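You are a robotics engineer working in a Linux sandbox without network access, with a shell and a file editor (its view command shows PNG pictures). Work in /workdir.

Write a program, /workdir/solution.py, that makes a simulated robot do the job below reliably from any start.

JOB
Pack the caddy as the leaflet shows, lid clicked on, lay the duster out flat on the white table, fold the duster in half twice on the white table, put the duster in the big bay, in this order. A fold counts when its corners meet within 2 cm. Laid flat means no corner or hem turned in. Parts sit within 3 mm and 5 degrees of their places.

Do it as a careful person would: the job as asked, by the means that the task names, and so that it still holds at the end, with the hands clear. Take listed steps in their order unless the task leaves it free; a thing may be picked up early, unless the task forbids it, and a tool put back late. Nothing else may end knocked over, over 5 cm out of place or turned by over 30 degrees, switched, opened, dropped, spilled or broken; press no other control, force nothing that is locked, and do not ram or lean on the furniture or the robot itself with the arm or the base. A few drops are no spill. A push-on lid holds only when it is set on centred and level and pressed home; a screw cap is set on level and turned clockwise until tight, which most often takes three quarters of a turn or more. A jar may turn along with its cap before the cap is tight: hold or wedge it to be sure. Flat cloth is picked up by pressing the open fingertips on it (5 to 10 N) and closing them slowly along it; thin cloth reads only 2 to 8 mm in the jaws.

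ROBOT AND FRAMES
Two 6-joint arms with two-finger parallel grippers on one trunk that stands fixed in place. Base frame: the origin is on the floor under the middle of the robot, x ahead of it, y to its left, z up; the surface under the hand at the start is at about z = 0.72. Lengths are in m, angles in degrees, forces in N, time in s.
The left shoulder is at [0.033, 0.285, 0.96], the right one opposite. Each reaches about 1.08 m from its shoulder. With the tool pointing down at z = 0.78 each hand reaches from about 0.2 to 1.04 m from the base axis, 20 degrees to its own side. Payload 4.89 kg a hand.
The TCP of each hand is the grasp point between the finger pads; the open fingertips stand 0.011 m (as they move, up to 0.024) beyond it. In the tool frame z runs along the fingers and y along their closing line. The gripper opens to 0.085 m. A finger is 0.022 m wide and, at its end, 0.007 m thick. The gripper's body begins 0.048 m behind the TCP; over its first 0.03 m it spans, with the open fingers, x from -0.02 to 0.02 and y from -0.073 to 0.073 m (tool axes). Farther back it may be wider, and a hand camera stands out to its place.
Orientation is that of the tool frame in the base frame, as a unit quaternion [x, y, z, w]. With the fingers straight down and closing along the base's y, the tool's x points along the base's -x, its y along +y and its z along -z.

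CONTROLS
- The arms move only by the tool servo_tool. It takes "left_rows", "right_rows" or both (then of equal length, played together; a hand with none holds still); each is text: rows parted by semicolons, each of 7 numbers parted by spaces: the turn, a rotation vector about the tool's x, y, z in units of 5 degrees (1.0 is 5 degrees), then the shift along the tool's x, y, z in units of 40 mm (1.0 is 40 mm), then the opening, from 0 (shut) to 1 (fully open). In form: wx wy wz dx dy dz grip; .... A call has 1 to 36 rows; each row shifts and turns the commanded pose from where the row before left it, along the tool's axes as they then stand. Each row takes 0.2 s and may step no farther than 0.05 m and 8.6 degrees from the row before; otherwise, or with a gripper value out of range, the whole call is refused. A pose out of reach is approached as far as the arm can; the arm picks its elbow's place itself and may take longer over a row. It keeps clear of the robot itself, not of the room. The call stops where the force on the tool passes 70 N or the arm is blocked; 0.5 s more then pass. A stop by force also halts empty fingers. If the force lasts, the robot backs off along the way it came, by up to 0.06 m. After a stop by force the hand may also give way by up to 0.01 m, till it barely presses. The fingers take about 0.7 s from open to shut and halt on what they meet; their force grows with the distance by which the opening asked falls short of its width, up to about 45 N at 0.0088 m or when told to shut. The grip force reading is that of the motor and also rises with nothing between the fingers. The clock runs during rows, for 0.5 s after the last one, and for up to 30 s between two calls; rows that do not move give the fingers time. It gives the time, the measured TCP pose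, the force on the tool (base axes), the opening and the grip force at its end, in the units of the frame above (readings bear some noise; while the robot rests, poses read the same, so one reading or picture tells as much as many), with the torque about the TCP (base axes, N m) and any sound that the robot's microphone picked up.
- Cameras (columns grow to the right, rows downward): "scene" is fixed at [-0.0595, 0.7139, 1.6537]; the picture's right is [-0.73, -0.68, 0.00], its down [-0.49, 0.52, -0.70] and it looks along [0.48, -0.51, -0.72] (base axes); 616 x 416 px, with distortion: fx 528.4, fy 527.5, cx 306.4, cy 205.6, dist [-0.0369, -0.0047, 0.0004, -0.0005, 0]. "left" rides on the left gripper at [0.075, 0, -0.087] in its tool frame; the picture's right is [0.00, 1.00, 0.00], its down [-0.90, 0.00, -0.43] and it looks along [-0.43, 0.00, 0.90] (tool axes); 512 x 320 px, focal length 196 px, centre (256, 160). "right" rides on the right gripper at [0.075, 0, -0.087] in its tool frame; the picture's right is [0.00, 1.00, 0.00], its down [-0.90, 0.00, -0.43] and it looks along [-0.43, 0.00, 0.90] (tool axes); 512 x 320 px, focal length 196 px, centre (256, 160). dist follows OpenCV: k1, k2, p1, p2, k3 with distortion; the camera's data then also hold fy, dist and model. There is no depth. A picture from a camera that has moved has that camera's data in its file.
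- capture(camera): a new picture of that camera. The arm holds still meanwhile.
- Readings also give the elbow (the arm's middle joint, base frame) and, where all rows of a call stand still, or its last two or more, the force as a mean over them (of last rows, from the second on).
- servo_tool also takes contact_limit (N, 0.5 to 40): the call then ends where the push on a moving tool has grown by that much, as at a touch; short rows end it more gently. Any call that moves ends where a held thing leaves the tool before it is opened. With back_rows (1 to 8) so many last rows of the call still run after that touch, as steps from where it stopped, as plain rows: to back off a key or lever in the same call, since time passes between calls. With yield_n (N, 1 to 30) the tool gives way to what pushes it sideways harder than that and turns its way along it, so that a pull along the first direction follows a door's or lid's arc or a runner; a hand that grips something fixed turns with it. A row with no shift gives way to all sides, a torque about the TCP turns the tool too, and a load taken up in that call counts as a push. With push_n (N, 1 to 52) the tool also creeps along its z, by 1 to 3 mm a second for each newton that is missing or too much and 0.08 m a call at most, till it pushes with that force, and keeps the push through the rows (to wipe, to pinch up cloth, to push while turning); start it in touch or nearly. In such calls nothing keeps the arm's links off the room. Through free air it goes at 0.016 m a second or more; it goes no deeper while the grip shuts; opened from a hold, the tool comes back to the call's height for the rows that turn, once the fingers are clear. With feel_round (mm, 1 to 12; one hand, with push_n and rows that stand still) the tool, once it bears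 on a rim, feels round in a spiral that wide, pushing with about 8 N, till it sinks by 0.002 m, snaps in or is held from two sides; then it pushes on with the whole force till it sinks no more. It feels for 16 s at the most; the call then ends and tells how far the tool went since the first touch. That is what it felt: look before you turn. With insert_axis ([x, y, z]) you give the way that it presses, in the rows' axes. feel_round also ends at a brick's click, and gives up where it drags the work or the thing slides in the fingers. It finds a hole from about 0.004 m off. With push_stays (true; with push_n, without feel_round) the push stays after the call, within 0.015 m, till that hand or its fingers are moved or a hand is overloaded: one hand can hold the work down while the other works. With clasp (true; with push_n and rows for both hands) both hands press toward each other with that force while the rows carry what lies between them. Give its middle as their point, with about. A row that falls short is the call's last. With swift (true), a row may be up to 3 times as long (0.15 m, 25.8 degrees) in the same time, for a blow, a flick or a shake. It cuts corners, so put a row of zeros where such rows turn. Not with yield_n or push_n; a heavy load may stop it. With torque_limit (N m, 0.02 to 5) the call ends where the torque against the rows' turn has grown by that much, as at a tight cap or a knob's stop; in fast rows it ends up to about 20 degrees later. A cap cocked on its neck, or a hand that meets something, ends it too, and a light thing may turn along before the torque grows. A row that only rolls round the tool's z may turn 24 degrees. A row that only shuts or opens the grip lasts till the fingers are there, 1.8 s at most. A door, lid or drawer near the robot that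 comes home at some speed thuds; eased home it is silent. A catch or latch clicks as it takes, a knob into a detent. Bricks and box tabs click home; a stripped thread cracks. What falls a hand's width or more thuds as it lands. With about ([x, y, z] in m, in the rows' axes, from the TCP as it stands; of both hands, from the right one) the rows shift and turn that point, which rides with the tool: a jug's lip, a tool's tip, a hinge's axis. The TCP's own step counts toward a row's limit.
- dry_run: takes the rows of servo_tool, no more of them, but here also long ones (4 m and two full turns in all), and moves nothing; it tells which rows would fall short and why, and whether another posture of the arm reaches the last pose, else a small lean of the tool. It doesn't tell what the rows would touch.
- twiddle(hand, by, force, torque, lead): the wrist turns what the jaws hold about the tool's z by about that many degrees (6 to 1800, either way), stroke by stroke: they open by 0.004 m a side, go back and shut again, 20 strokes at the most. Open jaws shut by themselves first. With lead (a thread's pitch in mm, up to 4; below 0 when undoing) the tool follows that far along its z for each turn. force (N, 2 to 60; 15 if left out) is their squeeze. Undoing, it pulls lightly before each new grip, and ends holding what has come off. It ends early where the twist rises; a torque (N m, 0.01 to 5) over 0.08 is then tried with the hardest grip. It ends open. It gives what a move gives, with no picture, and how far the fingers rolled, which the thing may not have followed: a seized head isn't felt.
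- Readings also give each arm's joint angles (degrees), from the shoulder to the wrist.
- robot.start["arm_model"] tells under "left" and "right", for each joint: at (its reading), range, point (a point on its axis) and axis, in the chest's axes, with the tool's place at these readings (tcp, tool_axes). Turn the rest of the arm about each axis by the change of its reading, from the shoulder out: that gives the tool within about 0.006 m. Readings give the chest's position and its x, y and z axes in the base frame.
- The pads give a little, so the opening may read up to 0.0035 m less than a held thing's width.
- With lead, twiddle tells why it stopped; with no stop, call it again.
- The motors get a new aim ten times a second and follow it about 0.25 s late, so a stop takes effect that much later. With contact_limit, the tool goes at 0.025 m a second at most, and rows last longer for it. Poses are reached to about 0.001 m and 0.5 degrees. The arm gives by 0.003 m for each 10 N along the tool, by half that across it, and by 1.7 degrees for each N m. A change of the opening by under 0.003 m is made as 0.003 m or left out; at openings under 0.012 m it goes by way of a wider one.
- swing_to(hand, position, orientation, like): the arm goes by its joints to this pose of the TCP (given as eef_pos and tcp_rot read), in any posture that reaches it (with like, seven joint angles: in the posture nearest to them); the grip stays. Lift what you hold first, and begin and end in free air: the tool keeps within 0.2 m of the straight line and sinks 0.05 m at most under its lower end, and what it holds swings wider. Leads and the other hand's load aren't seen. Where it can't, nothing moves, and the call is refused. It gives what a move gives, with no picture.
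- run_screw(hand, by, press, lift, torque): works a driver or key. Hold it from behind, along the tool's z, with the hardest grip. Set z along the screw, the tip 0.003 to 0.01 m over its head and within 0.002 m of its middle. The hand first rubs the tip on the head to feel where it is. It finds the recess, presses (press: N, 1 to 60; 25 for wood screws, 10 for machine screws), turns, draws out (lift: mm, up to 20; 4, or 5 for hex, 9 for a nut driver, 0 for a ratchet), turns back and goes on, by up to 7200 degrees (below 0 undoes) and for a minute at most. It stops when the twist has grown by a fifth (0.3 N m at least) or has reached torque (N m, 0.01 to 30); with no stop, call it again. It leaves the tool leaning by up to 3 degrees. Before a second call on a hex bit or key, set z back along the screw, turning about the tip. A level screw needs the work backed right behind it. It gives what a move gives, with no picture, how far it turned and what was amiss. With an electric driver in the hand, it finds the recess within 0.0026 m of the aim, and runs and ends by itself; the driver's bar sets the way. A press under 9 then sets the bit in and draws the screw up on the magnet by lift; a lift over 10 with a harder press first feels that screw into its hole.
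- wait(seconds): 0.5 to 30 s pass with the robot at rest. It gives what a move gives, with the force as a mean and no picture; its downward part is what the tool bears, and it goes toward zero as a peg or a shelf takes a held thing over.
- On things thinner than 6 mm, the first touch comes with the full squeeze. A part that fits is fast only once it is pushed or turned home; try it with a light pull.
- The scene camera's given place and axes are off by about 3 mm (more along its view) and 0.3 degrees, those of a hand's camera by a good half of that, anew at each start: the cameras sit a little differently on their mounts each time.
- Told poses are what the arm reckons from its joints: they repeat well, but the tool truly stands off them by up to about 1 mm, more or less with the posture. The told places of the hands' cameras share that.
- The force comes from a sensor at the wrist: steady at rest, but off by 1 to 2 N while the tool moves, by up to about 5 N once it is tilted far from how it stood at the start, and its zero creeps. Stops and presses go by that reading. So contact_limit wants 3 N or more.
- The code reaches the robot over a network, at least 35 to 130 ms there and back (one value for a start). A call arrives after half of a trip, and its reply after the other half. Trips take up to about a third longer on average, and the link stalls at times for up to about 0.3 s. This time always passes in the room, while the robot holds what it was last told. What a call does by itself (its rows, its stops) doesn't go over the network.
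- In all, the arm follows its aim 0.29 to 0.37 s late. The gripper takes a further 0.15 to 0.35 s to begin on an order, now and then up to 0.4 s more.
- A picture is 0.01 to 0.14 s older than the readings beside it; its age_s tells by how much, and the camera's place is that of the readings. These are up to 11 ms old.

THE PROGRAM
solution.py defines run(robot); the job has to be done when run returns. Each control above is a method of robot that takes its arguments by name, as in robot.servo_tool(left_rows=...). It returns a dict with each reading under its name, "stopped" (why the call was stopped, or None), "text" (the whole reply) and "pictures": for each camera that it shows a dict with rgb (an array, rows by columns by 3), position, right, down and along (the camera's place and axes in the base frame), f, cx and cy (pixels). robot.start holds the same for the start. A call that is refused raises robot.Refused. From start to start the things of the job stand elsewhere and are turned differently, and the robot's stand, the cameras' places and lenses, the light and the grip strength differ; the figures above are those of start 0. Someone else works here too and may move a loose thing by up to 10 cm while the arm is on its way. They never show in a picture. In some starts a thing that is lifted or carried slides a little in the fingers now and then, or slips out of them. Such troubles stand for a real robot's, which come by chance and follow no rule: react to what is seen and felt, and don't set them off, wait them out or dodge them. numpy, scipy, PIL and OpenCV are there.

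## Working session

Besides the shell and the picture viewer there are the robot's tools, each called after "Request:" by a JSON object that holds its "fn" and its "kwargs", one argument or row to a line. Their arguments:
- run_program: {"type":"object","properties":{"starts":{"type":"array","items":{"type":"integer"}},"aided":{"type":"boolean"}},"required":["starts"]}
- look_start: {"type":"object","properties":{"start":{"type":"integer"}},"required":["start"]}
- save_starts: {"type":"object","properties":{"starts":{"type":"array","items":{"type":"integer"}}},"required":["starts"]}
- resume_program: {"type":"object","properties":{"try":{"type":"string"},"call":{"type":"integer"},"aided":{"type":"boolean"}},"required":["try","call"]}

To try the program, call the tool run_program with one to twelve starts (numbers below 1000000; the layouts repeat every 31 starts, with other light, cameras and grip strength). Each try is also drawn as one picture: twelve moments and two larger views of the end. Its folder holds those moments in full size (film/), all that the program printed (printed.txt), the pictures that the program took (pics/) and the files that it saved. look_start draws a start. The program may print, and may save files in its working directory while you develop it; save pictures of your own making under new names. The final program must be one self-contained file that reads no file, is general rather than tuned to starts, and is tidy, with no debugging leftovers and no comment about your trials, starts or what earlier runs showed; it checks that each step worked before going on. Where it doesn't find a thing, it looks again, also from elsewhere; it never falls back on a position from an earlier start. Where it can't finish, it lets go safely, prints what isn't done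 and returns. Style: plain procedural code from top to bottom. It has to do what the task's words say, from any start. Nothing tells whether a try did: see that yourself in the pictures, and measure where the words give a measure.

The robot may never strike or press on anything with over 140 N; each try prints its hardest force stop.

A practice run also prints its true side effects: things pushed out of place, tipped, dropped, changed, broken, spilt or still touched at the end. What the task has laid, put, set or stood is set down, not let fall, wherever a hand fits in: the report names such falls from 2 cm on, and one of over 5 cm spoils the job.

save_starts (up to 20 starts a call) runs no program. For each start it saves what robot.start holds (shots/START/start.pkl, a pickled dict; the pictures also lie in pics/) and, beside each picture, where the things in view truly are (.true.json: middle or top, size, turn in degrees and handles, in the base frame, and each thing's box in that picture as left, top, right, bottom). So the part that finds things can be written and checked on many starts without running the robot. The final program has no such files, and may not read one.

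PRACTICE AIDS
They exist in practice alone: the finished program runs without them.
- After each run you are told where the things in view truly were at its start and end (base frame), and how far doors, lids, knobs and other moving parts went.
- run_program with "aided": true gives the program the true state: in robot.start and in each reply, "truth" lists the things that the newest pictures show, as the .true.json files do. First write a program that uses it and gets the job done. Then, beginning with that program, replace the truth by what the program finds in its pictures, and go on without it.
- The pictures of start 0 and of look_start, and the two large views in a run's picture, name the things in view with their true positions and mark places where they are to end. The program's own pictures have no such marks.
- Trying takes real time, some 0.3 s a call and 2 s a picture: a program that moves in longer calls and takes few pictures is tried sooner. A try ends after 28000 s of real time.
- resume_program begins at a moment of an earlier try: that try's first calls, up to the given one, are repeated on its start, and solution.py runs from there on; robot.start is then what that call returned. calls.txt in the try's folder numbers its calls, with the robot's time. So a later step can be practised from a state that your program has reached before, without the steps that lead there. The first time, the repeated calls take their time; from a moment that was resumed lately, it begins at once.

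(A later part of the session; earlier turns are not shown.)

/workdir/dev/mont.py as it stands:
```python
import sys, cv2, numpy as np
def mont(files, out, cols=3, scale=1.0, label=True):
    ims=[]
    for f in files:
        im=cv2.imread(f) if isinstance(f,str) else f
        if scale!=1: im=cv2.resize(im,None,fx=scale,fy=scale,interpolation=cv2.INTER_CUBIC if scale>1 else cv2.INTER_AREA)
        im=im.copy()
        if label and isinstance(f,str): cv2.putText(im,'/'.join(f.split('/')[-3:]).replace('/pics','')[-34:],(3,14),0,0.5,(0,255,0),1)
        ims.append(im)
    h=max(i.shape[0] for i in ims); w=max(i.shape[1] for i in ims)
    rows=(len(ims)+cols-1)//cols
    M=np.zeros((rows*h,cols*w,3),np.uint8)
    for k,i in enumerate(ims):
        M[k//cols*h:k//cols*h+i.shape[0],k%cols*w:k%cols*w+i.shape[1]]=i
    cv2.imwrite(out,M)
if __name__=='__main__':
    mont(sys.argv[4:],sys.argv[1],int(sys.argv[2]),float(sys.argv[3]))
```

```bash
cd /workdir; cat src/f_duster.py | head -520
```

```text
# ---------------------------------------------------------------- handling cloth
# A grip is where to pinch: "at" is where the jaws meet, "out" the way they close along and "gap" their opening.
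# In a scoop the inner finger stands still at that place and the outer one brings the cloth to it.
# A lay takes one grip a hand, lifts the cloth till it hangs and draws it down onto the table again.

def run_up(grip):
    """From where the jaws meet to where their middle is while they are open."""
    return grip["out"] * grip["gap"] / 2 * grip["scoop"]


def lay_poses(lay, middle, z, share=1.0, placing=False):
    """The hands' poses with the held cloth about `middle`, turned by a share of the lay's spin."""
    poses = {}
    for hand, offset in lay["offsets"].items():
        offset = spun(offset, lay["spin"] * share)
        lean = -unit(offset) * lay["apart"] - lay["way"] * lay["tip"] * placing
        spot = (middle + offset, z, lay["poses"][hand][3] + lay["spin"] * share)
        stroke = spun(lay["grips"][hand]["out"], lay["spin"]) * lay["stroke"] / 2
        poses[hand] = level_pose(hand, *spot, 0.0, lean, stroke) if placing else leaned_to_reach(hand, tips_pose(*spot, lean, 0.0))
    return poses


def landing_of(lay):
    """The last stations of a lay. Where a flap hangs beyond the jaws, they first draw back so that it trails outward."""
    ends, flap = lay_poses(lay, lay["goal"], lay["floor"], placing=True), lay["flap"]
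    if any(p is None for p in ends.values()):
        return [ends]
    high = flap + 0.008
    steps = ((0.7 * high, 0, high), (0.7 * high, 0.9 * flap, 0.45 * flap), (0.7 * high, 1.2 * flap, 0.007), (0, 0, 0.004))
    return [{hand: raised(shifted(p, -lay["way"] * back - spun(lay["grips"][hand]["out"], lay["spin"]) * inward), z) for hand, p in ends.items()}
            for back, inward, z in (steps if flap else ((0.014, 0, 0.016), (0, 0, 0.008)))]


def span_of(lay):
    return 2 * max(map(length, lay["offsets"].values()))


def with_span(lay, span):
    return dict(lay, offsets={hand: unit(offset) * span / 2 for hand, offset in lay["offsets"].items()})


def lay_stations(lay):
    """The stations of a lay: up and over to where the cloth hangs, then down to the goal."""
    lay = dict(lay, goal=lay["goal"] - [0.0, max(0.0, span_of(lay) - 0.25) / 2 * abs(lay["way"][0])])
    top, start = lay["floor"] + lay["hang"] + 0.025, lay["goal"] - lay["way"] * lay["run"]
    up = [lay_poses(lay, lay["middle"], top - 0.2 * lay["hang"], 0.0)]
    up += [lay_poses(lay, lay["middle"] + (start - lay["middle"]) * share, top, share) for share in (0.34, 0.67, 1.0)]
    return up, [lay_poses(lay, start + lay["way"] * 0.35 * lay["run"], top - 0.25 * (top - lay["floor"]))] + landing_of(lay)


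def has_room(p, grip):
    return clearance(*gripper_balls(shifted(p, run_up(grip)), grip["gap"] + 0.016), []) > 0.006


def hands_apart(lay):
    """Whether the two hands stay clear of each other at their grips and where they lay the cloth down."""
    for poses in (lay["poses"], lay_poses(lay, lay["goal"], lay["floor"], placing=True)):
        (left, left_radii), (right, right_radii) = [gripper_balls(p, lay["grips"][hand]["gap"]) for hand, p in poses.items()]
        if (np.linalg.norm(left[:, None] - right, axis=2) - left_radii[:, None] - right_radii).min() < 0.012:
            return False
    return True


def plan_lay(grips, lead, way, goal, hang, **details):
    """Plan a lay after which the cloth's direction `lead` points along `way`. Gives None where the arms cannot do it."""
    middle = np.mean([grip["at"] for grip in grips.values()], axis=0)
    offsets = {hand: grip["at"] - middle for hand, grip in grips.items()}
    lay = {"grips": grips, "middle": middle, "offsets": offsets, "way": way, "goal": goal, "spin": wrap(heading(way) - heading(lead)),
           "hang": hang, "run": hang + 0.06, "floor": TABLE_Z, "apart": 0.0, "tip": 0.0, "stroke": STROKE, "flap": CORNER_INSET + 0.006,
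           "poses": {}, "cost": 0.0, **details}
    if len(grips) == 2:
        line = wrap(heading(offsets["left"]) - 90)
        if abs(line) > 110 or abs(line + lay["spin"]) > 80:
            return None
        lay["apart"], lay["cost"] = float(np.clip((0.22 - span_of(lay)) * 150, 0, 15)), abs(line) / 90
    for hand, grip in grips.items():
        options = []
        for yaw in wrap(heading(grip["out"]) - 90, 180) + np.array([-180, 0, 180]):
            start = level_pose(hand, grip["at"], TABLE_Z + 0.007, yaw, grip["gap"], -unit(offsets[hand]) * lay["apart"], run_up(grip))
            end = None if start is None else lay_poses(dict(lay, poses={hand: start}, offsets={hand: offsets[hand]}), goal, lay["floor"], placing=True)[hand]
            if end is not None and toward(yaw) @ offsets[hand] <= max(0.0, span_of(lay) - 0.2) and has_room(start, grip):
                options.append((max(abs(yaw), abs(end[3])) / 180 + (length(start[4:]) + length(end[4:])) / 40, start))
        if not options:
            return None
        cost, lay["poses"][hand] = min(options, key=lambda option: option[0])
        lay["cost"] += cost
    if len(grips) == 2 and not hands_apart(lay):
        return None
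    while not all(reachable(hand, p) for hand, p in lay_poses(lay, goal - way * lay["run"], lay["floor"] + hang + 0.025).items()):
        lay["run"], lay["cost"] = lay["run"] - 0.02, lay["cost"] + 0.1
        if lay["run"] < 0.8 * hang:
            return None
    return lay


def routes_of(stations):
    return {hand: [station[hand] for station in stations] for hand in stations[0]}


def approach(poses):
    """The stations that bring the hands over these poses; an idle hand goes to rest."""
    return [{hand: leaned_to_reach(hand, at_height(where(hand), max(0.92, where(hand)[2]))) for hand in HANDS},
            {hand: leaned_to_reach(hand, at_height(poses[hand], 0.92)) if hand in poses else rest_pose(hand) for hand in HANDS},
            {hand: raised(poses[hand], 0.05) if hand in poses else rest_pose(hand) for hand in HANDS}]


def arms_can(robot, lay):
    """Ask the robot whether its arms get through all the stations of a lay."""
    up, down = lay_stations(lay)
    if any(p is None for station in down for p in station.values()):
        return False
    rows = {}
    for hand in HANDS:
        route = [station.get(hand, rest_pose(hand)) for station in approach(lay["poses"]) + [lay["poses"]] + up + down]
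        route = [where(hand)] + [p for a, b in zip(route, route[1:]) for p in (a, (a + b) / 2)] + route[-1:]
        rows[hand + "_rows"] = ";".join(row_text(a, b, 0.04) for a, b in zip(route, route[1:]))
    try:
        return "fall short" not in robot.dry_run(**rows)["text"]
    except robot.Refused:
        return False


def first_possible(robot, lays):
    lays = sorted((lay for lay in lays if lay), key=lambda lay: lay["cost"])
    return next((lay for lay in lays[:14] if arms_can(robot, lay)), None)


def press(robot, hand, p, gap, push):
    """Set the fingertips down on the cloth and keep them pressed there."""
    go(robot, {hand: [raised(p, 0.012), p]}, opening=gap, speed=0.15)
    play(robot, {hand: [(p, gap)] * 5}, push_n=push, push_stays=True)


def pinch(robot, hand, p, grip):
    """Press the open fingertips on the cloth and scoop slowly. Tells whether cloth is between them."""
    start = shifted(p, run_up(grip))
    go(robot, {hand: [raised(start, 0.012), start]}, opening=grip["gap"], speed=0.15)
    closing = [(start + (p - start) * share, grip["gap"] * (1 - share)) for share in np.arange(1, PINCH_ROWS + 1) / PINCH_ROWS]
    play(robot, {hand: [(start, grip["gap"])] * 4 + closing}, push_n=PINCH_PUSH)
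    move(robot, {hand: raised(where(hand), 0.006)}, opening=0.0, rest=1)
    log("PINCH", hand, grip["gap"], PINCH_PUSH, width(hand))  # dev
    return width(hand) > 0.0008


def scoop_in_turn(robot, lay):
    """Pinch with one hand after the other, wider and farther in where nothing is caught. Gives the lay as the hands then stand."""
    places = {}
    for hand, grip in lay["grips"].items():
        for more in (0.0, 0.008, 0.016):
            inward = -grip["out"] * 1.4 * more
            if more and width(hand) > 0.0005:
                smooth(robot, hand, grip["out"], grip["gap"])
            if more:
                go(robot, {hand: raised(where(hand), 0.015)}, opening=grip["gap"] + more, rest=2)
            lay = dict(lay, poses={**lay["poses"], hand: shifted(lay["poses"][hand], inward / (1 + (more > 0.01)))})
            if len(lay["grips"]) == 2 and not hands_apart(lay):
                break
            if pinch(robot, hand, lay["poses"][hand], dict(grip, gap=grip["gap"] + more)):
                places[hand] = grip["at"] + inward
                break
        if hand not in places:
            raise Trouble("the pinch did not take")
    middle = np.mean(list(places.values()), axis=0)
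    return dict(lay, middle=middle, offsets={hand: place - middle for hand, place in places.items()})


def pinch_together(robot, lay):
    """Press both hands' open fingertips on the cloth and close them at once, so that it is drawn in evenly."""
    gap, paths = lay["grips"]["left"]["gap"], {}
    for hand, p in lay["poses"].items():
        press(robot, hand, p, gap, FOLD_PUSH)
    count = round(gap / 0.0032)
    for hand in HANDS:
        p, paths[hand] = where(hand), []
        for row in range(1, count + 4):
            asked, reached = [gap * np.clip(1 - late / count, 0, 1) for late in (row, row - 1.5)]
            back = axes(p)[:, 2] * (tip_length(gap) - tip_length(reached))
            paths[hand].append((raised(p + [*back, 0, 0, 0], 0.0012 * max(0, row - count)), asked))
    play(robot, paths)
    move(robot, {hand: raised(where(hand), 0.003) for hand in HANDS}, opening=0.0, rest=1)
    for hand in HANDS: log("PINCH", hand, gap, FOLD_PUSH, width(hand)); snap(robot, hand)  # dev


def reach_for(robot, lay):
    now["opening"].update({hand: grip["gap"] for hand, grip in lay["grips"].items()})
    go(robot, routes_of(approach(lay["poses"])))


def carry_out(robot, lay, stretch=False):
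    """Lift the pinched cloth and lay it on the table, still held. With `stretch` the hands first part till it is taut."""
    lay = with_span(lay, max(0.0, span_of(lay) - lay.get("slack", SLACK)))
    up, down = lay_stations(lay)
    go(robot, routes_of(up), speed=0.18)
    now["duster"] = now["spot"]
    if stretch:
        middle = (tips("left") + tips("right")) / 2
        move(robot, lay_poses(with_span(lay, 0.41), middle[:2], middle[2]), speed=0.012, contact_limit=3)
        log("SPAN", span_of(lay), length((tips("left") - tips("right"))[:2]))  # dev
        stretched = lay_stations(with_span(lay, length((tips("left") - tips("right"))[:2]) - 0.012))
        if all(p is not None for station in stretched[1] for p in station.values()):
            up, down = stretched
    go(robot, up[-1], rest=3)
    if min(width(hand) for hand in lay["grips"]) < 0.0005 or any(p is None for station in down for p in station.values()):
        raise Trouble("the duster slipped")
    go(robot, routes_of(down[:2]), speed=0.14)
    if len(down) > 3: go(robot, routes_of(down[2:4]), speed=0.04); down = down[2:]  # dev
    go(robot, routes_of(down[2:]), speed=0.04, rest=1)
    for hand in lay["grips"]: snap(robot, hand)  # dev


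def smooth(robot, hand, out, stroke):
    """Press the shut fingertips down and open them: the inner one pins the cloth and the outer one strokes it outward."""
    p = where(hand)
    path = [(p, 0.0)] * 3
    for gap in np.linspace(0.0, stroke, 9)[1:]:
        path.append((p + np.append(np.append(out * gap / 2, 0.0) + axes(p)[:, 2] * (tip_length(0.0) - tip_length(gap)), [0, 0, 0]), gap))
    play(robot, {hand: path + path[-1:]}, push_n=SPREAD_PUSH)


def smooth_out(robot, lay):
    """Let go of a lay by smoothing out the pleats that the pinches made."""
    for hand, grip in lay["grips"].items():
        smooth(robot, hand, spun(grip["out"], lay["spin"]), lay["stroke"])
    move(robot, {hand: leaned_to_reach(hand, raised(where(hand), 0.04)) for hand in lay["grips"]})


def slip_off(robot, lay):
    """Open the jaws a little and draw them off a fold, forward and up."""
    set_jaws(robot, lay["grips"], 0.02)
    move(robot, {hand: [raised(shifted(where(hand), lay["way"] * ahead), up) for ahead, up in ((0.016, 0.012), (0.025, 0.07))]
                 for hand in lay["grips"]}, speed=0.08)


def drop_everything(robot):
    """Put down whatever cloth is held, and lift the hands."""
    holding = [hand for hand in HANDS if 0.0005 < width(hand) and now["opening"][hand] < 0.001]
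    if any(tips(hand)[2] > TABLE_Z + 0.04 for hand in holding):
        way = now["spot"] - np.mean([tips(hand)[:2] for hand in holding], axis=0)
        routes = {hand: [where(hand), leaned_to_reach(hand, shifted(where(hand), way))] if hand in holding else
                  [leaned_to_reach(hand, at_height(where(hand), max(0.92, where(hand)[2]))), rest_pose(hand)] for hand in HANDS}
        move(robot, routes, speed=0.15)
        move(robot, {hand: raised(where(hand), min(0.0, TABLE_Z + 0.015 - tips(hand)[2])) for hand in holding}, speed=0.15)
    set_jaws(robot, HANDS, 0.04, 2)
    move(robot, {hand: leaned_to_reach(hand, at_height(where(hand), max(0.86, where(hand)[2]))) for hand in HANDS})


# ---------------------------------------------------------------- laying the duster out

def overhead(robot, spot, height=0.5, yaw=0.0):
    routes = {"left": rest_pose("left"), "right": viewpoint("right", spot, height, yaw)}
    go(robot, {hand: [leaned_to_reach(hand, at_height(where(hand), max(where(hand)[2], 0.92))), p] for hand, p in routes.items()},
       opening=FULL_OPEN, rest=1)
    return snap(robot, "right")


def find_work_spot(robot):
    """Note the middle of a clear stretch of the white table, as near to both arms as can be."""
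    caddy = now["places"]["caddy"][:2]
    grid = make_grid(caddy + [-0.45, -1.0], caddy + [0.55, -0.13], 0.005)
    clear = np.zeros(grid["shape"], bool)
    for ahead in (-0.08, 0.16):
        colour, seen = from_above(overhead(robot, caddy + [ahead, -0.46]), grid, TABLE_Z)
        white = (np.abs(depth_and_hue(colour)[0]) < 0.13) & (colour.mean(-1) > 0.45)
        clear |= seen & (white | ndimage.binary_dilation(yellowness(colour) > 0.5, iterations=3))
    clear = ndimage.binary_fill_holes(clear) & ~ndimage.binary_opening(~clear, iterations=2)
    now["heap"] = None
    for room in ((84, 88), (80, 80), (72, 72)):
        spots = grid_places(grid)[ndimage.minimum_filter(clear, room, mode="constant")]
        if len(spots):
            now["spot"] = now["duster"] = spots[np.argmin(np.linalg.norm(spots - [0.47, 0.1], axis=1))]
            log("SPOT", now["spot"], now["spot"] - TRUTH.get("white table", {"top": [0, 0]})["top"][:2], room)  # dev
            return
    raise Trouble("there is no room on the table for the duster")


def shows_whole(view, outline):
    rim = with_height(outline + 0.008 * np.array([unit(point) for point in outline - outline.mean(0)]), CLOTH_Z)
    return sample(view["free"], project(view, rim)).min() > 0.99


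def look_at_duster(robot, yaw=0.0):
    """The duster's outline, seen whole from above if that can be had."""
    outline = None
    for height in (0.49, 0.52, 0.6):
        view = overhead(robot, now["duster"], height, yaw)
        outline = duster_outline([view], now["duster"], 0.45)
        if outline is not None:
            now["duster"] = (outline.min(0) + outline.max(0)) / 2
            if shows_whole(view, outline):
                break
    if outline is None:
        raise Trouble("the duster is not to be seen")
    return outline


def corner_doubt(corner):
    """Near 0 for a clean corner of the duster; larger where it looks more like the end of a fold."""
    return abs(corner["angle"] - 90) / 20 + corner["blunt"] / 0.004 + corner["crooked"] / 0.002


def edge_grip(outline, near, out, gap):
    """A grip with its outer finger just on the cloth, where a line through `near` along `out` leaves it."""
    band = outline[(np.abs((outline - near) @ leftward(out)) < 0.0015) & (np.abs((outline - near) @ out) < 0.07)]
    edge = near if len(band) == 0 else near + out * ((band - near) @ out).max()
    return {"at": edge - out * (CORNER_INSET + gap), "out": out, "gap": gap, "scoop": True}


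def hem_ends(outline, corner, way):
    """From a corner, the point of the outline that is farthest along one of its hems, and how good a line the two make."""
    walk = outline[(corner["index"] + way * np.arange(min(480, len(outline) * 2 // 3))) % len(outline)]
    along = fit_line(walk[4:max(60, int(1000 * corner["hems"][way < 0]))])[1]
    forward, inward = (walk - corner["point"]) @ along, (walk - corner["point"]) @ leftward(along) * way
    worth = np.where(np.hypot(forward, inward) < DUSTER_SIDE + 0.012, forward - np.abs(inward), -1.0)
    worth += 0.5 * np.minimum.accumulate(np.minimum(0.0, inward + 0.01 + 0.08 * forward))
    best = int(np.argmax(worth))
    return walk[best], float(worth[best])


def opening_lays(outline):
    """Two-handed lays by a corner and a point as far as can be along one of its hems."""
    lays, corners = [], outline_corners(outline)
    for corner in corners:
        for side in (1, -1):
            end, worth = hem_ends(outline, corner, side)
            along, whole = unit(end - corner["point"]), worth > 0.28
            lead = -side * leftward(along)
            if not whole and any(other["angle"] < 110 and length(other["point"] - end) < 0.03 for other in corners):
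                end = end - along * 0.03
            cost = corner_doubt(corner) + (DUSTER_SIDE - worth) / 0.05
            cost += 2.5 * all(any(length(point - held) < 0.08 for held in now["held"]) for point in (end, corner["point"]))
            if length(end - corner["point"]) < 0.17 or cost > 11:
                continue
            for dearer, skew in enumerate((SKEW, 0)):
                outs = [spun(lead, -side * skew), spun(lead, side * skew * whole)]
                ends = [point + inward * 0.018 * (out @ lead > 0.9) for point, inward, out in zip((corner["point"], end), (along, -along), outs)]
                grips = [edge_grip(outline, point, out, PINCH_GAP) for point, out in zip(ends, outs)]
                for left, right in (grips, grips[::-1]):
                    ahead = -leftward(unit(left["at"] - right["at"]))
                    way = np.array([math.copysign(1.0, ahead @ lead), 0.0])
                    lay = plan_lay({"left": left, "right": right}, ahead * way[0], way, now["spot"] + way * (0.138 - 0.7 * CORNER_INSET), 0.325 - 0.7 * CORNER_INSET, run=0.36)
                    if lay:
                        lays.append(dict(lay, cost=lay["cost"] / 3 + cost + 1.5 * dearer, note=(corner_doubt(corner), worth, skew)))
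    return lays


def dragging_lays(outline):
    """One-handed lays that draw the duster out by a corner, so that the corner opposite trails free."""
    lays, way = [], np.array([0.0, -1.0])
    for corner in outline_corners(outline):
        grip = edge_grip(outline, corner["point"], corner["out"], PINCH_GAP)
        for twist in (0, 60, -60, 120, -120):
            lay = plan_lay({"right": grip}, spun(corner["out"], twist), way, now["spot"] + way * 0.24, 0.42, run=0.45)
            if lay:
                jutting = length(corner["point"] - outline.mean(0))
                lays.append(dict(lay, cost=lay["cost"] / 2 + corner_doubt(corner) - jutting / 0.05 + abs(twist) / 60, note=(corner_doubt(corner), twist)))
    return lays


def is_flat(sheet, leeway=1.0):
    return (np.abs(sheet["sides"] - DUSTER_SIDE).max() < 0.012 * leeway and sheet["corner gaps"].max() < 0.01 * leeway
            and sheet["hem gaps"].max() < 0.007 * leeway and 1 - sheet["area"] / DUSTER_SIDE ** 2 < 0.05 * leeway)


def skew_of(sheet):
    """By how much the first diagonal is longer than the second."""
    points = (sheet["corners"] + sheet["tips"]) / 2
    return length(points[0] - points[2]) - length(points[1] - points[3])


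def square_up(robot, sheet):
    """Put a fingertip on each end of the shorter diagonal and draw them apart."""
    skew = skew_of(sheet)
    ends = sorted(sheet["tips"][int(skew > 0)::2], key=lambda end: -end[1])
    poses, pulls = {}, {}
    for hand, end, other in zip(HANDS, ends, ends[::-1]):
        out = unit(end - other)
        pulls[hand] = out * (abs(skew) / 4 + SQUARE_MORE)
        options = [level_pose(hand, end - out * 0.024, TABLE_Z + 0.006, yaw, 0.0, (0.0, 0.0), pulls[hand]) for yaw in range(-90, 91, 30)]
        options = [p for p in options if p is not None and clearance(*gripper_balls(p, 0.0), []) > 0.006]
        if not options:
            raise Trouble("the duster's corner is out of reach")
        poses[hand] = min(options, key=lambda p: length(p[4:]) + abs(p[3]) / 30)
    log("SQUARE", skew, *poses.values())  # dev
    now["opening"].update({hand: 0.0 for hand in HANDS})
    go(robot, routes_of(approach(poses)))
    for hand, p in poses.items():
        press(robot, hand, p, 0.0, 5)
    move(robot, {hand: shifted(where(hand), pull) for hand, pull in pulls.items()}, speed=0.015, rest=2)
    move(robot, {hand: leaned_to_reach(hand, raised(where(hand), 0.04)) for hand in HANDS})


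def lay_out_flat(robot):
    """Lay the duster again and again till it is flat; the longer it gets no better, the more freely the grips are chosen."""
    chance, best, stalled, squarings, last, now["held"] = np.random.default_rng(0), 0.0, 0, 0, None, []
    for count in range(ROUNDS):
        outline = look_at_duster(robot)
        sheet = fit_sheet(outline)
        log("SHEET", last, sheet["area"] / DUSTER_SIDE ** 2, sheet["sides"], sheet["corner gaps"], sheet["hem gaps"])  # dev
        log("SKEW", skew_of(sheet), true_skew(sheet))  # dev
        flat = is_flat(sheet, 1.0 if count < ROUNDS - 3 else 1.5)
        if flat and (abs(skew_of(sheet)) < 0.006 or squarings >= 3):
            return sheet
        try:
            if flat:
                last, squarings = "square", squarings + 1
                square_up(robot, sheet)
                continue
            stalled = 0 if sheet["area"] > min(best + 0.004, 0.08) else stalled + 1
            best = max(best - 0.002, sheet["area"])
            dearer = 20 if last == "drag" else 8 - min(stalled, 2)
            lays = opening_lays(outline) + [dict(lay, cost=lay["cost"] + dearer) for lay in dragging_lays(outline)]
            lay = first_possible(robot, [dict(lay, cost=lay["cost"] + chance.uniform(0, min(stalled, 4))) for lay in lays])
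            if lay is None:
                raise Trouble("the duster is out of reach")
            log_lay(lay)  # dev
            last = "drag" if len(lay["grips"]) == 1 else "lay"
            reach_for(robot, lay)
            carry_out(robot, scoop_in_turn(robot, lay), stretch=last == "lay" and sheet["area"] < 0.8 * DUSTER_SIDE ** 2)
            now["held"] = [tips(hand)[:2] for hand in lay["grips"]]
            smooth_out(robot, lay)
        except Trouble as trouble:
            log("TROUBLE", trouble)  # dev
            drop_everything(robot)
    raise Trouble("the duster would not lie flat")


# ---------------------------------------------------------------- folding

def measure_sheet(robot):
    """The sheet as seen from two opposite sides, which cancels the error in how the camera sits."""
    first, second = [fit_sheet(look_at_duster(robot, yaw)) for yaw in (-90.0, 90.0)]
    order = min((np.roll(np.arange(4), k) for k in range(4)), key=lambda order: length(first["corners"] - second["corners"][order]))
    sheet = dict(first, corners=(first["corners"] + second["corners"][order]) / 2, sides=(first["sides"] + second["sides"][order]) / 2)
    log("SHEET2", sheet["area"] / DUSTER_SIDE ** 2, sheet["sides"], sheet["corner gaps"], sheet["hem gaps"], second["middle"] - first["middle"], sheet["corners"])  # dev
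    return sheet


def folding_lays(sheet, ways, gap):
    """Lays that take the middle line across the sheet's length, so that its two halves hang together."""
    middles = (sheet["corners"] + np.roll(sheet["corners"], -1, axis=0)) / 2
    lays = []
    for i in np.flatnonzero(sheet["sides"] > sheet["sides"].max() - 0.05):
        line = unit(middles[i] - middles[i - 2])
        ends = {"left": middles[i] - line * FOLD_INSET, "right": middles[i - 2] + line * (FOLD_INSET + 0.004)}
        grips = {hand: {"at": at, "out": leftward(line), "gap": gap, "scoop": False} for hand, at in ends.items()}
        for preference, way in enumerate(ways):
            for lead in (leftward(line), -leftward(line)):
                lay = plan_lay(grips, lead, toward(way), now["spot"] + toward(way) * 0.06, DUSTER_SIDE / 2 - gap / 2,
                               tip=FOLD_TIP, flap=0.0, stroke=0.0, slack=0.004, run=0.26)
                if lay:
                    lays.append(dict(lay, cost=lay["cost"] + preference / 2, note=(way,)))
    return lays


def fold_in_half(robot, sheet, ways, gap, least):
    for _ in range(3):
        lay = first_possible(robot, folding_lays(sheet, ways, gap))
        if lay is None:
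            raise Trouble("the duster's middle line is out of reach")
        log_lay(lay)  # dev
        reach_for(robot, lay)
        pinch_together(robot, lay)
        if all(least < width(hand) < 0.0055 for hand in HANDS):
            carry_out(robot, lay)
            slip_off(robot, lay)
            now["spine"] = lay["way"]
            return measure_sheet(robot)
        log("TROUBLE", "fold pinch no good")  # dev
        for hand in HANDS:
            smooth(robot, hand, np.zeros(2), gap + 0.006)
        move(robot, {hand: leaned_to_reach(hand, raised(where(hand), 0.04)) for hand in HANDS})
        sheet = measure_sheet(robot)
    raise Trouble("the duster could not be pinched for folding")


# ---------------------------------------------------------------- into the bay

def put_in_bay(robot, sheet):
    """Take the folded duster by its last fold and draw it down into the bay."""
    caddy = now["places"]["caddy"]
    middles = (sheet["corners"] + np.roll(sheet["corners"], -1, axis=0)) / 2
    i = int(np.argmax(middles @ now["spine"]))
    out = -leftward(unit(sheet["corners"][i - 3] - sheet["corners"][i]))
    grip = {"at": middles[i] - out * BAY_BITE, "out": out, "gap": BAY_BITE + 0.014, "scoop": True}
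    ways = [toward(caddy[2] - 90), toward(caddy[2] + 90)]
    lays = [plan_lay({"left": grip}, out, way, in_base(caddy, BAY_MIDDLE) + way * 0.063, 0.2, run=0.24, floor=0.725,
                     tip=BAY_TIP, flap=0.0, stroke=0.0, note=(0,)) for way in ways]
    lay = first_possible(robot, lays)
    if lay is None:
        raise Trouble("the folded duster is out of reach")
    log_lay(lay)  # dev
    reach_for(robot, lay)
    carry_out(robot, scoop_in_turn(robot, lay))
    set_jaws(robot, ["left"], 0.022)
    move(robot, {"left": raised(where("left"), 0.1)}, speed=0.08)
    look_over(robot, in_base(caddy, BAY_MIDDLE), 0.42)
```

```bash
cd /workdir; cat src/b_pictures.py src/e_duster_look.py; cat dev/build.py; cat dev/wrap*.py 2>/dev/null | head -150; ls dev
```

```text
# ---------------------------------------------------------------- pictures

def snap(robot, hand):
    """A picture from a hand's camera, with the hand's pose and a mask of what its gripper leaves free."""
    view = dict(robot.capture(camera=hand)["pictures"][hand])
    view["hand"], view["pose"], view["width"] = hand, where(hand), width(hand)
    view = remounted(view, now["mount"][hand])
    view["free"] = gripper_free(view)
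    view["colour"] = balanced(view)
    return view


def remounted(view, error):
    """The view from a camera that sits off by this shift (m) and turn (degrees) in its own axes."""
    frame = np.stack([view["right"], view["down"], view["along"]], 1).astype(float)
    right, down, along = (frame @ turn(error[3:])).T
    return dict(view, position=view["position"] + frame @ error[:3], right=right, down=down, along=along)


def gripper_free(view):
    """Where in a hand's picture the gripper itself is not."""
    rows, columns = view["rgb"].shape[:2]
    half = view["width"] / 2
    reach = tip_length(view["width"])
    hidden = np.zeros((rows, columns), np.uint8)
    frame, tcp = axes(view["pose"]), view["pose"][:3]
    pad = [(x, y, z) for x in (-0.014, 0.014) for y in (half - 0.002, half + 0.011) for z in (reach + 0.003, -0.02)]
    link = [(x, y, z) for x in (-0.016, 0.018) for y, z in ((half - 0.003, reach - 0.03), (half + 0.022, reach - 0.026),
                                                           (0.075, -0.06), (0.012, -0.055))]
    body = [(x, y, z) for x in (-0.03, 0.022) for y in (0.0, 0.045) for z in (-0.046, -0.06)]
    for part in (pad, link, body):
        for side in (-1, 1):
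            points = project(view, tcp + (np.array(part) * [1, side, 1]) @ frame.T)
            cv2.fillConvexPoly(hidden, cv2.convexHull(np.round(points).astype(np.int32)), 1)
    return hidden == 0


def balanced(view):
    """The picture's colours, scaled so that the white table reads about (1, 1, 1)."""
    rgb = view["rgb"].astype(np.float32)
    pixels = rgb[view["free"]][::7]
    red, green, blue = pixels.T
    total = red + green + blue + 1
    pale = (np.abs((red - blue) / total - 0.04) < 0.085) & (np.abs((2 * green - red - blue) / total) < 0.05) & (blue > 70)
    if pale.mean() > 0.1:
        now["white", view["hand"]] = np.median(pixels[pale], axis=0)
    return rgb / now.get(("white", view["hand"]), np.float32([195, 183, 170]))


def project(view, points):
    """The pixels (column, row) at which points of the base frame show."""
    d = np.asarray(points, float) - view["position"]
    depth = np.maximum(d @ view["along"], 1e-3)
    return np.stack([view["f"] * (d @ view["right"]) / depth + view["cx"] - 0.5,
                     view["f"] * (d @ view["down"]) / depth + view["cy"] - 0.5], -1)


def on_level(view, pixels, z):
    """The points at height z that show at these pixels."""
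    pixels = np.asarray(pixels, float)
    rays = (view["along"] + (pixels[..., :1] + 0.5 - view["cx"]) / view["f"] * view["right"]
            + (pixels[..., 1:] + 0.5 - view["cy"]) / view["f"] * view["down"])
    return view["position"] + rays * (z - view["position"][2]) / np.minimum(rays[..., 2:], -1e-3)


def make_grid(low, high, cell):
    """A map of the table: rows run along x and columns along y."""
    shape = np.ceil((np.array(high[:2]) - low[:2]) / cell).astype(int)
    return {"low": np.array(low[:2], float), "cell": cell, "shape": tuple(shape)}


def grid_places(grid, cells=None):
    cells = np.moveaxis(np.indices(grid["shape"]), 0, -1) if cells is None else np.asarray(cells, float)
    return grid["low"] + cells * grid["cell"]


def grid_sample(grid, values, places, outside=0.0):
    cells = (np.asarray(places, float)[..., :2] - grid["low"]) / grid["cell"]
    return ndimage.map_coordinates(values.astype(np.float32), np.moveaxis(np.atleast_2d(cells), -1, 0),
                                   order=1, cval=outside)


def with_height(places, z):
    places = np.asarray(places, float)[..., :2]
    return np.concatenate([places, np.full(places.shape[:-1] + (1,), z)], -1)


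def from_above(view, grid, z):
    """A picture redrawn on a map at height z, and the cells that it really shows."""
    pixels = project(view, with_height(grid_places(grid), z)).astype(np.float32)
    colour = cv2.remap(view["colour"], pixels[..., 0], pixels[..., 1], cv2.INTER_LINEAR)
    seen = cv2.remap(view["free"].astype(np.float32), pixels[..., 0], pixels[..., 1], cv2.INTER_LINEAR) > 0.999
    return colour, seen


def viewpoint(hand, target, height, yaw=0.0, slant=0.0):
    """A pose from which the camera, this high over the target, has it in the picture's clear upper part."""
    ahead = toward(yaw)
    for back in np.arange(0.0, 0.5, 0.03):
        away = unit(np.array(target[:2]) - now["shoulder"][hand][:2])
        camera = np.append(target[:2] - ahead * height * math.tan(math.radians(slant)) - away * back, TABLE_Z + height)
        sight = np.array(target[:2]) - camera[:2]
        p = pose(camera, 0.0, yaw, unit(sight) * math.degrees(math.atan2(length(sight), height)) - 10 * ahead)
        p[:3] = camera - axes(p) @ CAMERA_ON_TOOL
        if arm_stretch(hand, p)[0] < 0.8:
            break
    return p


# ---------------------------------------------------------------- seeing the duster

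DUSTER_SIDE = 0.33
CLOTH_Z = TABLE_Z + 0.002


def yellowness(colour):
    """About 0 on the table and 1 on the duster."""
    red, green, blue = np.moveaxis(colour, -1, 0)
    depth = (green - blue) / (green + blue + 0.05)
    hue = (red - green) / np.maximum(red - blue, 0.02)
    return np.clip(depth / 0.6, 0, 1) * np.clip((0.5 - hue) / 0.1, 0, 1)


def duster_outline(views, middle, half=0.36, z=CLOTH_Z, enough=0.4):
    """The duster's outline on the table as points 1 mm apart, anticlockwise; None if it does not show."""
    grid = make_grid(middle - half, middle + half, 0.001)
    least, seen = np.ones(grid["shape"], np.float32), np.zeros(grid["shape"], bool)
    for view in views:
        colour, shown = from_above(view, grid, z)
        least = np.where(shown, np.minimum(least, yellowness(colour)), least)
        seen |= shown
    mask = (cv2.GaussianBlur(least * seen, (0, 0), 1.0) > enough).astype(np.uint8)
    contours = cv2.findContours(mask, cv2.RETR_EXTERNAL, cv2.CHAIN_APPROX_NONE)[0]
    if not contours or max(map(cv2.contourArea, contours)) < 5000:
        return None
    contour = max(contours, key=cv2.contourArea)
    points = ndimage.gaussian_filter1d(grid_places(grid, contour[:, 0, ::-1]), 1.5, axis=0, mode="wrap")
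    points = points if signed_area(points) > 0 else points[::-1]
    closed = np.vstack([points, points[:1]])
    run = np.concatenate([[0], np.cumsum(np.linalg.norm(np.diff(closed, axis=0), axis=1))])
    return np.stack([np.interp(np.arange(0, run[-1], 0.001), run, c) for c in closed.T], 1)


def signed_area(points):
    following = np.roll(points, -1, axis=0)
    return 0.5 * float(np.sum(points[:, 0] * following[:, 1] - points[:, 1] * following[:, 0]))


def fit_line(points):
    """A line's middle, its direction from the first point to the last, and the worst misfit."""
    middle = points.mean(0)
    direction = np.linalg.svd(points - middle, full_matrices=False)[2][0]
    direction = direction * np.sign(direction @ (points[-1] - points[0]))
    return middle, direction, float(np.abs((points - middle) @ leftward(direction)).max())


def crossing(a, along_a, b, along_b):
    return a + along_a * ((b - a) @ leftward(along_b)) / (along_a @ leftward(along_b))


def outline_corners(outline):
    """The outline's points that jut out, each with its angle, its bluntness and its two hems."""
    count = len(outline)
    before, after = np.roll(outline, 16, axis=0) - outline, np.roll(outline, -16, axis=0) - outline
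    angles = np.degrees(np.arctan2(after[:, 0] * before[:, 1] - after[:, 1] * before[:, 0], (after * before).sum(1))) % 360
    corners = []
    for i in np.flatnonzero((angles == ndimage.minimum_filter1d(angles, 25, mode="wrap")) & (angles < 150)):
        sides = [outline[(i + way * np.arange(min(320, count // 2))) % count] for way in (1, -1)]
        lines = [fit_line(side[4:28]) for side in sides]
        angle = (heading(lines[1][1]) - heading(lines[0][1])) % 360
        if not 15 < angle < 160:
            continue
        tip = crossing(*lines[0][:2], *lines[1][:2])
        hems = [next((n for n in range(20, len(side), 5) if fit_line(side[4:n])[2] > 0.0025), len(side)) / 1000 for side in sides]
        corners.append({"index": i, "point": outline[i], "tip": tip, "angle": angle, "out": -unit(lines[0][1] + lines[1][1]),
                        "blunt": float(np.linalg.norm(outline - tip, axis=1).min()), "crooked": max(lines[0][2], lines[1][2]),
                        "hems": hems, "ways": [lines[0][1], lines[1][1]]})
    return corners


def fit_sheet(outline):
    """The four-sided figure that the outline follows, and how far the cloth falls short of it."""
    box = cv2.boxPoints(cv2.minAreaRect(outline.astype(np.float32))).astype(float)
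    corners = box if signed_area(box) > 0 else box[::-1]
    for band in (0.03, 0.012, 0.006):
        lines = []
        for a, b in zip(corners, np.roll(corners, -1, axis=0)):
            along, across = (outline - a) @ unit(b - a) / length(b - a), (outline - a) @ leftward(unit(b - a))
            near = (along > 0.1) & (along < 0.9) & (np.abs(across) < band)
            lines.append(fit_line(outline[near][np.argsort(along[near])])[:2] if near.sum() > 30 else (a, unit(b - a)))
        fitted = np.array([crossing(*lines[i - 1], *lines[i]) for i in range(4)])
        if np.abs(fitted - corners).max() < 0.04:
            corners = fitted
    following = np.roll(corners, -1, axis=0)
    hems = [a + np.linspace(0.15, 0.85, 30)[:, None] * (b - a) for a, b in zip(corners, following)]
    return {"corners": corners, "middle": corners.mean(0), "sides": np.linalg.norm(following - corners, axis=1),
            "area": signed_area(outline), "outline": outline,
            "tips": np.array([outline[np.argmax(outline @ out)] + 0.003 * out for out in map(unit, corners - corners.mean(0))]),
            "corner gaps": np.array([np.linalg.norm(outline - c, axis=1).min() for c in corners]),
            "hem gaps": np.array([np.linalg.norm(outline[:, None] - hem, axis=2).min(0).max() for hem in hems])}
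import sys,glob
parts=[a for a in sys.argv[1:] if a!='final']
src=sorted(glob.glob('/workdir/src/*.py'))
s=''.join(open(f).read() for f in src)
if 'final' in sys.argv:
    s=''.join(l for l in s.splitlines(True) if not l.rstrip().endswith('# dev'))
else:
    s+=''.join('\n\n'+open(f).read() for f in parts)+open('/workdir/dev/wrap.py').read()
open('/workdir/solution.py','w').write(s)
compile(s,'solution.py','exec')


# ---- development only
import pickle, traceback, time as _time
_log = open('log.txt', 'w')
_views = []
TRUTH = {}
TN = {'tin': 'little wax tin', 'lid': 'red wax lid', 'cork': 'cork block', 'brush': 'wax brush', 'stick': 'dark filler stick', 'caddy': 'polishing caddy', 'holder': 'brush holder'}
def log(*a):
    print(*[np.round(x, 4).tolist() if isinstance(x, np.ndarray) else (round(x, 4) if isinstance(x, float) else x) for x in a], file=_log, flush=True)
def print_(*a):
    log('PRINT', *a); print(*a)
def log_lay(lay):
    _views[-1]['lay'] = lay
    log('LAY', len(_views) - 1, np.array(lay['note'], float), 'cost', lay['cost'], 'way', lay['way'], 'spin', lay['spin'], *lay['poses'].values())
def true_skew(sheet):
    if 'duster' not in TRUTH: return 0.0
    K = np.array(TRUTH['duster']['own_corners'])[:, :2]
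    K = K[[np.argmin(np.linalg.norm(K - c, axis=1)) for c in sheet['corners']]]
    return np.array([length(K[0] - K[2]), length(K[1] - K[3])])
class Logged:
    def __init__(self, robot):
        self.robot = robot; self.start = robot.start; self.Refused = robot.Refused; self.n = 0
        for t in robot.start.get('truth', []): TRUTH[t['name']] = t
    def __getattr__(self, name):
        def call(**kw):
            r = getattr(self.robot, name)(**kw)
            self.n += 1
            for t in r.get('truth', []): TRUTH[t['name']] = t
            who = '<'.join(f.name for f in traceback.extract_stack()[-2:-7:-1] if f.name not in ('play', 'move', 'go', 'run', '<module>', '_run', 'snap'))
            if name == 'dry_run':
                log('#%d' % self.n, 'dry', r['text'].replace('\n', ' | ')[:260])
            elif name == 'capture':
                d = [t for t in r.get('truth', []) if t['name'] == 'duster']
                log('#%d' % self.n, 'capture', len(_views), kw['camera'], who, *([d[0]['own_corners'], d[0]['lies_open'], d[0]['top_z']] if d else []))
            else:
                s = ''
                for h in HANDS:
                    if h + '_rows' in kw or (name != 'servo_tool' and h + '_eef_pos' in r):
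                        if h + '_eef_pos' not in r: continue
                        p = pose_from_axes(np.array(r[h + '_eef_pos']), Rotation.from_quat(r[h + '_tcp_rot']).as_matrix(), 0)
                        s += ' %s%d[%.4f %.4f %.4f|%.1f %.1f %.1f] F%s w%.4f' % (h[0].upper(), kw.get(h + '_rows', '').count(';') + 1, *p, r[h + '_force'], r[h + '_grip_width'])
                        if 'press' in who or 'pinch' in who or 'smooth' in who: s += ' T%s' % r[h + '_torque']
                if 'duster' in TRUTH and any(f.name in ('fold_in_half', 'put_in_bay', 'lay_out_flat') for f in traceback.extract_stack()) and 'overhead' not in who: s += '\n   K ' + str(np.round(np.array(TRUTH['duster']['own_corners']) * 1000).astype(int).tolist())
                extra = [l for l in r['text'].split('\n') if not l.startswith(('clock', 'left_', 'right_', 'chest', 'left joints', 'right joints'))]
                log('#%d' % self.n, r.get('clock'), who, {k: v for k, v in kw.items() if not k.endswith('_rows')} or '', s, *extra)
            return r
        return call
_snap = snap
def snap(robot, hand):
    v = _snap(robot, hand)
    _views.append({**{k: x for k, x in v.items() if k not in ('colour', 'free', 'rgb')}, 'png': cv2.imencode('.png', v['rgb'])[1], 'truth': dict(TRUTH), 'call': robot.n,
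                   'who': [f.name for f in traceback.extract_stack()[-2:-7:-1]]})
    return v
_run = run
def run(robot):
    try:
        _run(Logged(robot))
    except Exception:
        log(traceback.format_exc()); print(traceback.format_exc().splitlines()[-1][:200])
    finally:
        pickle.dump(_views, open('views.pkl', 'wb'))
build.py
ch.py
e.py
ed.py
env.py
fk
geo.py
heaps.py
lay.py
lib0.py
lk
mont.py
old_f.txt
pk.py
sm
t.py
tab.py
tips.py
tl
vc.py
vo.py
vr.py
vz.py
wrap.py
x1.py
x2.py
x3.py
x4.py
x5.py
x6.py
x7.py
x8.py
```

```bash
cd /workdir; cat dev/env.py dev/vo.py dev/vr.py dev/sm dev/tl
```

```text
import glob,pickle,sys,json,os
sys.path.insert(0,'/workdir/dev')
from mont import mont
def log(*a): pass
for f in sorted(glob.glob('/workdir/src/*.py')): exec(compile(open(f).read(),f,'exec'))
now['shoulder']={h:np.array([0.06,0.42*SIDE[h],0.96]) for h in HANDS}
def views(run):
    V=pickle.load(open(run+'/views.pkl','rb'))
    for v in V:
        v['rgb']=cv2.imdecode(v['png'],1); v['free']=gripper_free(v); v['colour']=balanced(v)
    return V
def runs(n): return sorted(glob.glob('/workdir/runs/%03d_*'%n),key=lambda d:(len(d),d))
def show(colour):
    return np.ascontiguousarray(np.clip(colour[::-1,::-1,::-1]*200,0,255).astype(np.uint8))
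def px(grid,p):
    c=(np.asarray(p)[:2]-grid['low'])/grid['cell']
    return (int(round(grid['shape'][1]-1-c[1])),int(round(grid['shape'][0]-1-c[0])))
STROKE=0.08;  LANDING=((-0.006,0.02),(0.0,0.005)); FOLD_INSET=0.016; BAY_BITE=0.03; BAY_TIP=20.; SLACK=0.01; now["places"]={}; now["feet"]={}; PINCH_GAP=0.044; CORNER_INSET=0.008; SKEW=45; FOLD_TIP=25.; FOLD_PUSH=10; now["held"]=[]
SQUARE_MORE=0.0015
from env import *
# vo.py run start [first last]: all overhead views of a try with the planned grips
d='/workdir/runs/%03d_start%s'%(int(sys.argv[1]),sys.argv[2]); V=views(d); ims=[]
for i,v in enumerate(V):
    if 'look_at_duster' not in v['who']: continue
    if len(sys.argv)>3 and not int(sys.argv[3])<=i<=int(sys.argv[4]): continue
    t=v['truth']['duster']; c=np.array(t['centre'][:2]); h=0.21
    g=make_grid(c-h,c+h,h/160)
    col=from_above(v,g,CLOTH_Z)[0]; im=show(np.clip((col-0.35)*1.6+0.35,0,9))
    for k in t['own_corners']: cv2.circle(im,px(g,k),3,(0,0,255) if k[2]<0.7235 else (255,0,255),1)
    if 'lay' in v:
        for hand,q in v['lay']['grips'].items():
            a=q['at']+run_up(q); cv2.line(im,px(g,a-q['out']*q['gap']/2),px(g,a+q['out']*q['gap']/2),(255,0,0) if hand=='left' else (0,120,0),2)
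    cv2.putText(im,'%d %.2f'%(i,t['lies_open']),(2,14),0,0.5,(0,0,0),1); ims.append(im)
mont(ims[:12],'/workdir/view/a.png',4,1)
from env import *
# vr.py run start.view... : raw hand pictures
ims=[]; C={}
for a in sys.argv[2:]:
    s,i=a.split('.'); d='/workdir/runs/%03d_start%s'%(int(sys.argv[1]),s)
    if d not in C: C[d]=views(d)
    v=C[d][int(i)]; im=np.ascontiguousarray(v['rgb'][40:280,96:416,::-1]); cv2.putText(im,a+' '+v['hand'][0],(2,14),0,0.5,(0,0,255),1); ims.append(im)
mont(ims,'/workdir/view/a.png',4,1)
#!/bin/bash
# sm run [starts] : short summary of the cloth part
r=$1; shift
for d in runs/${r}_start*; do s=${d##*start}; if [ $# -gt 0 ] && [[ " $* " != *" $s "* ]]; then continue; fi
python3 - $d <<'P'
import sys,re
d=sys.argv[1]; L=open(d+'/log.txt').read().split('\n'); o=[]; fold=False
for l in L:
    w=l.split()
    if not w: continue
    if w[0]=='PARAMS': o.append(' '.join(w[1:])+' |')
    elif w[0]=='SHEET':
        a=[eval(x) for x in re.findall(r'\[[^\]]*\]',l)]; ar=float(w[2])
        o.append('%s:%d'%(w[1][0],ar*100)+('(s%d c%d h%d)'%(max(abs(x-.33) for x in a[0])*1000,max(a[1])*1000,max(a[2])*1000) if ar>.9 else ''))
    elif w[0]=='TROUBLE': o.append('!'+' '.join(w[2:5]))
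    elif w[0]=='MEET':
        fold=True; a=eval(re.search(r'\[[^\]]*\]',l).group()); o.append('\n    %s %s'%(w[1],a[:2] if w[1]=='fold1' else a[-1] if w[1]!='flat' else w[-2]))
    elif w[0]=='PINCH' and (fold or float(w[-1])<0.0013): o.append('%s%.1f'%(w[1][0],float(w[-1])*1000))
print(d.split('start')[1],' '.join(o).replace('\n    ',' || '))
P
done
#!/bin/bash
# tl run start n : tail of the log without the long parts
grep -v -E '^(  |Traceback)' /workdir/runs/$1_start$2/log.txt | tail -${3:-15} | sed -E 's/<pack_caddy//; s/ \[\[0\..*$//; s/stopped in row ([0-9]+) \((left|right) hand\): the force on the tool changed.*/TOUCH r\1/; s/.insert_axis.: \[[^]]*\]//' | cut -c1-${4:-250}
```

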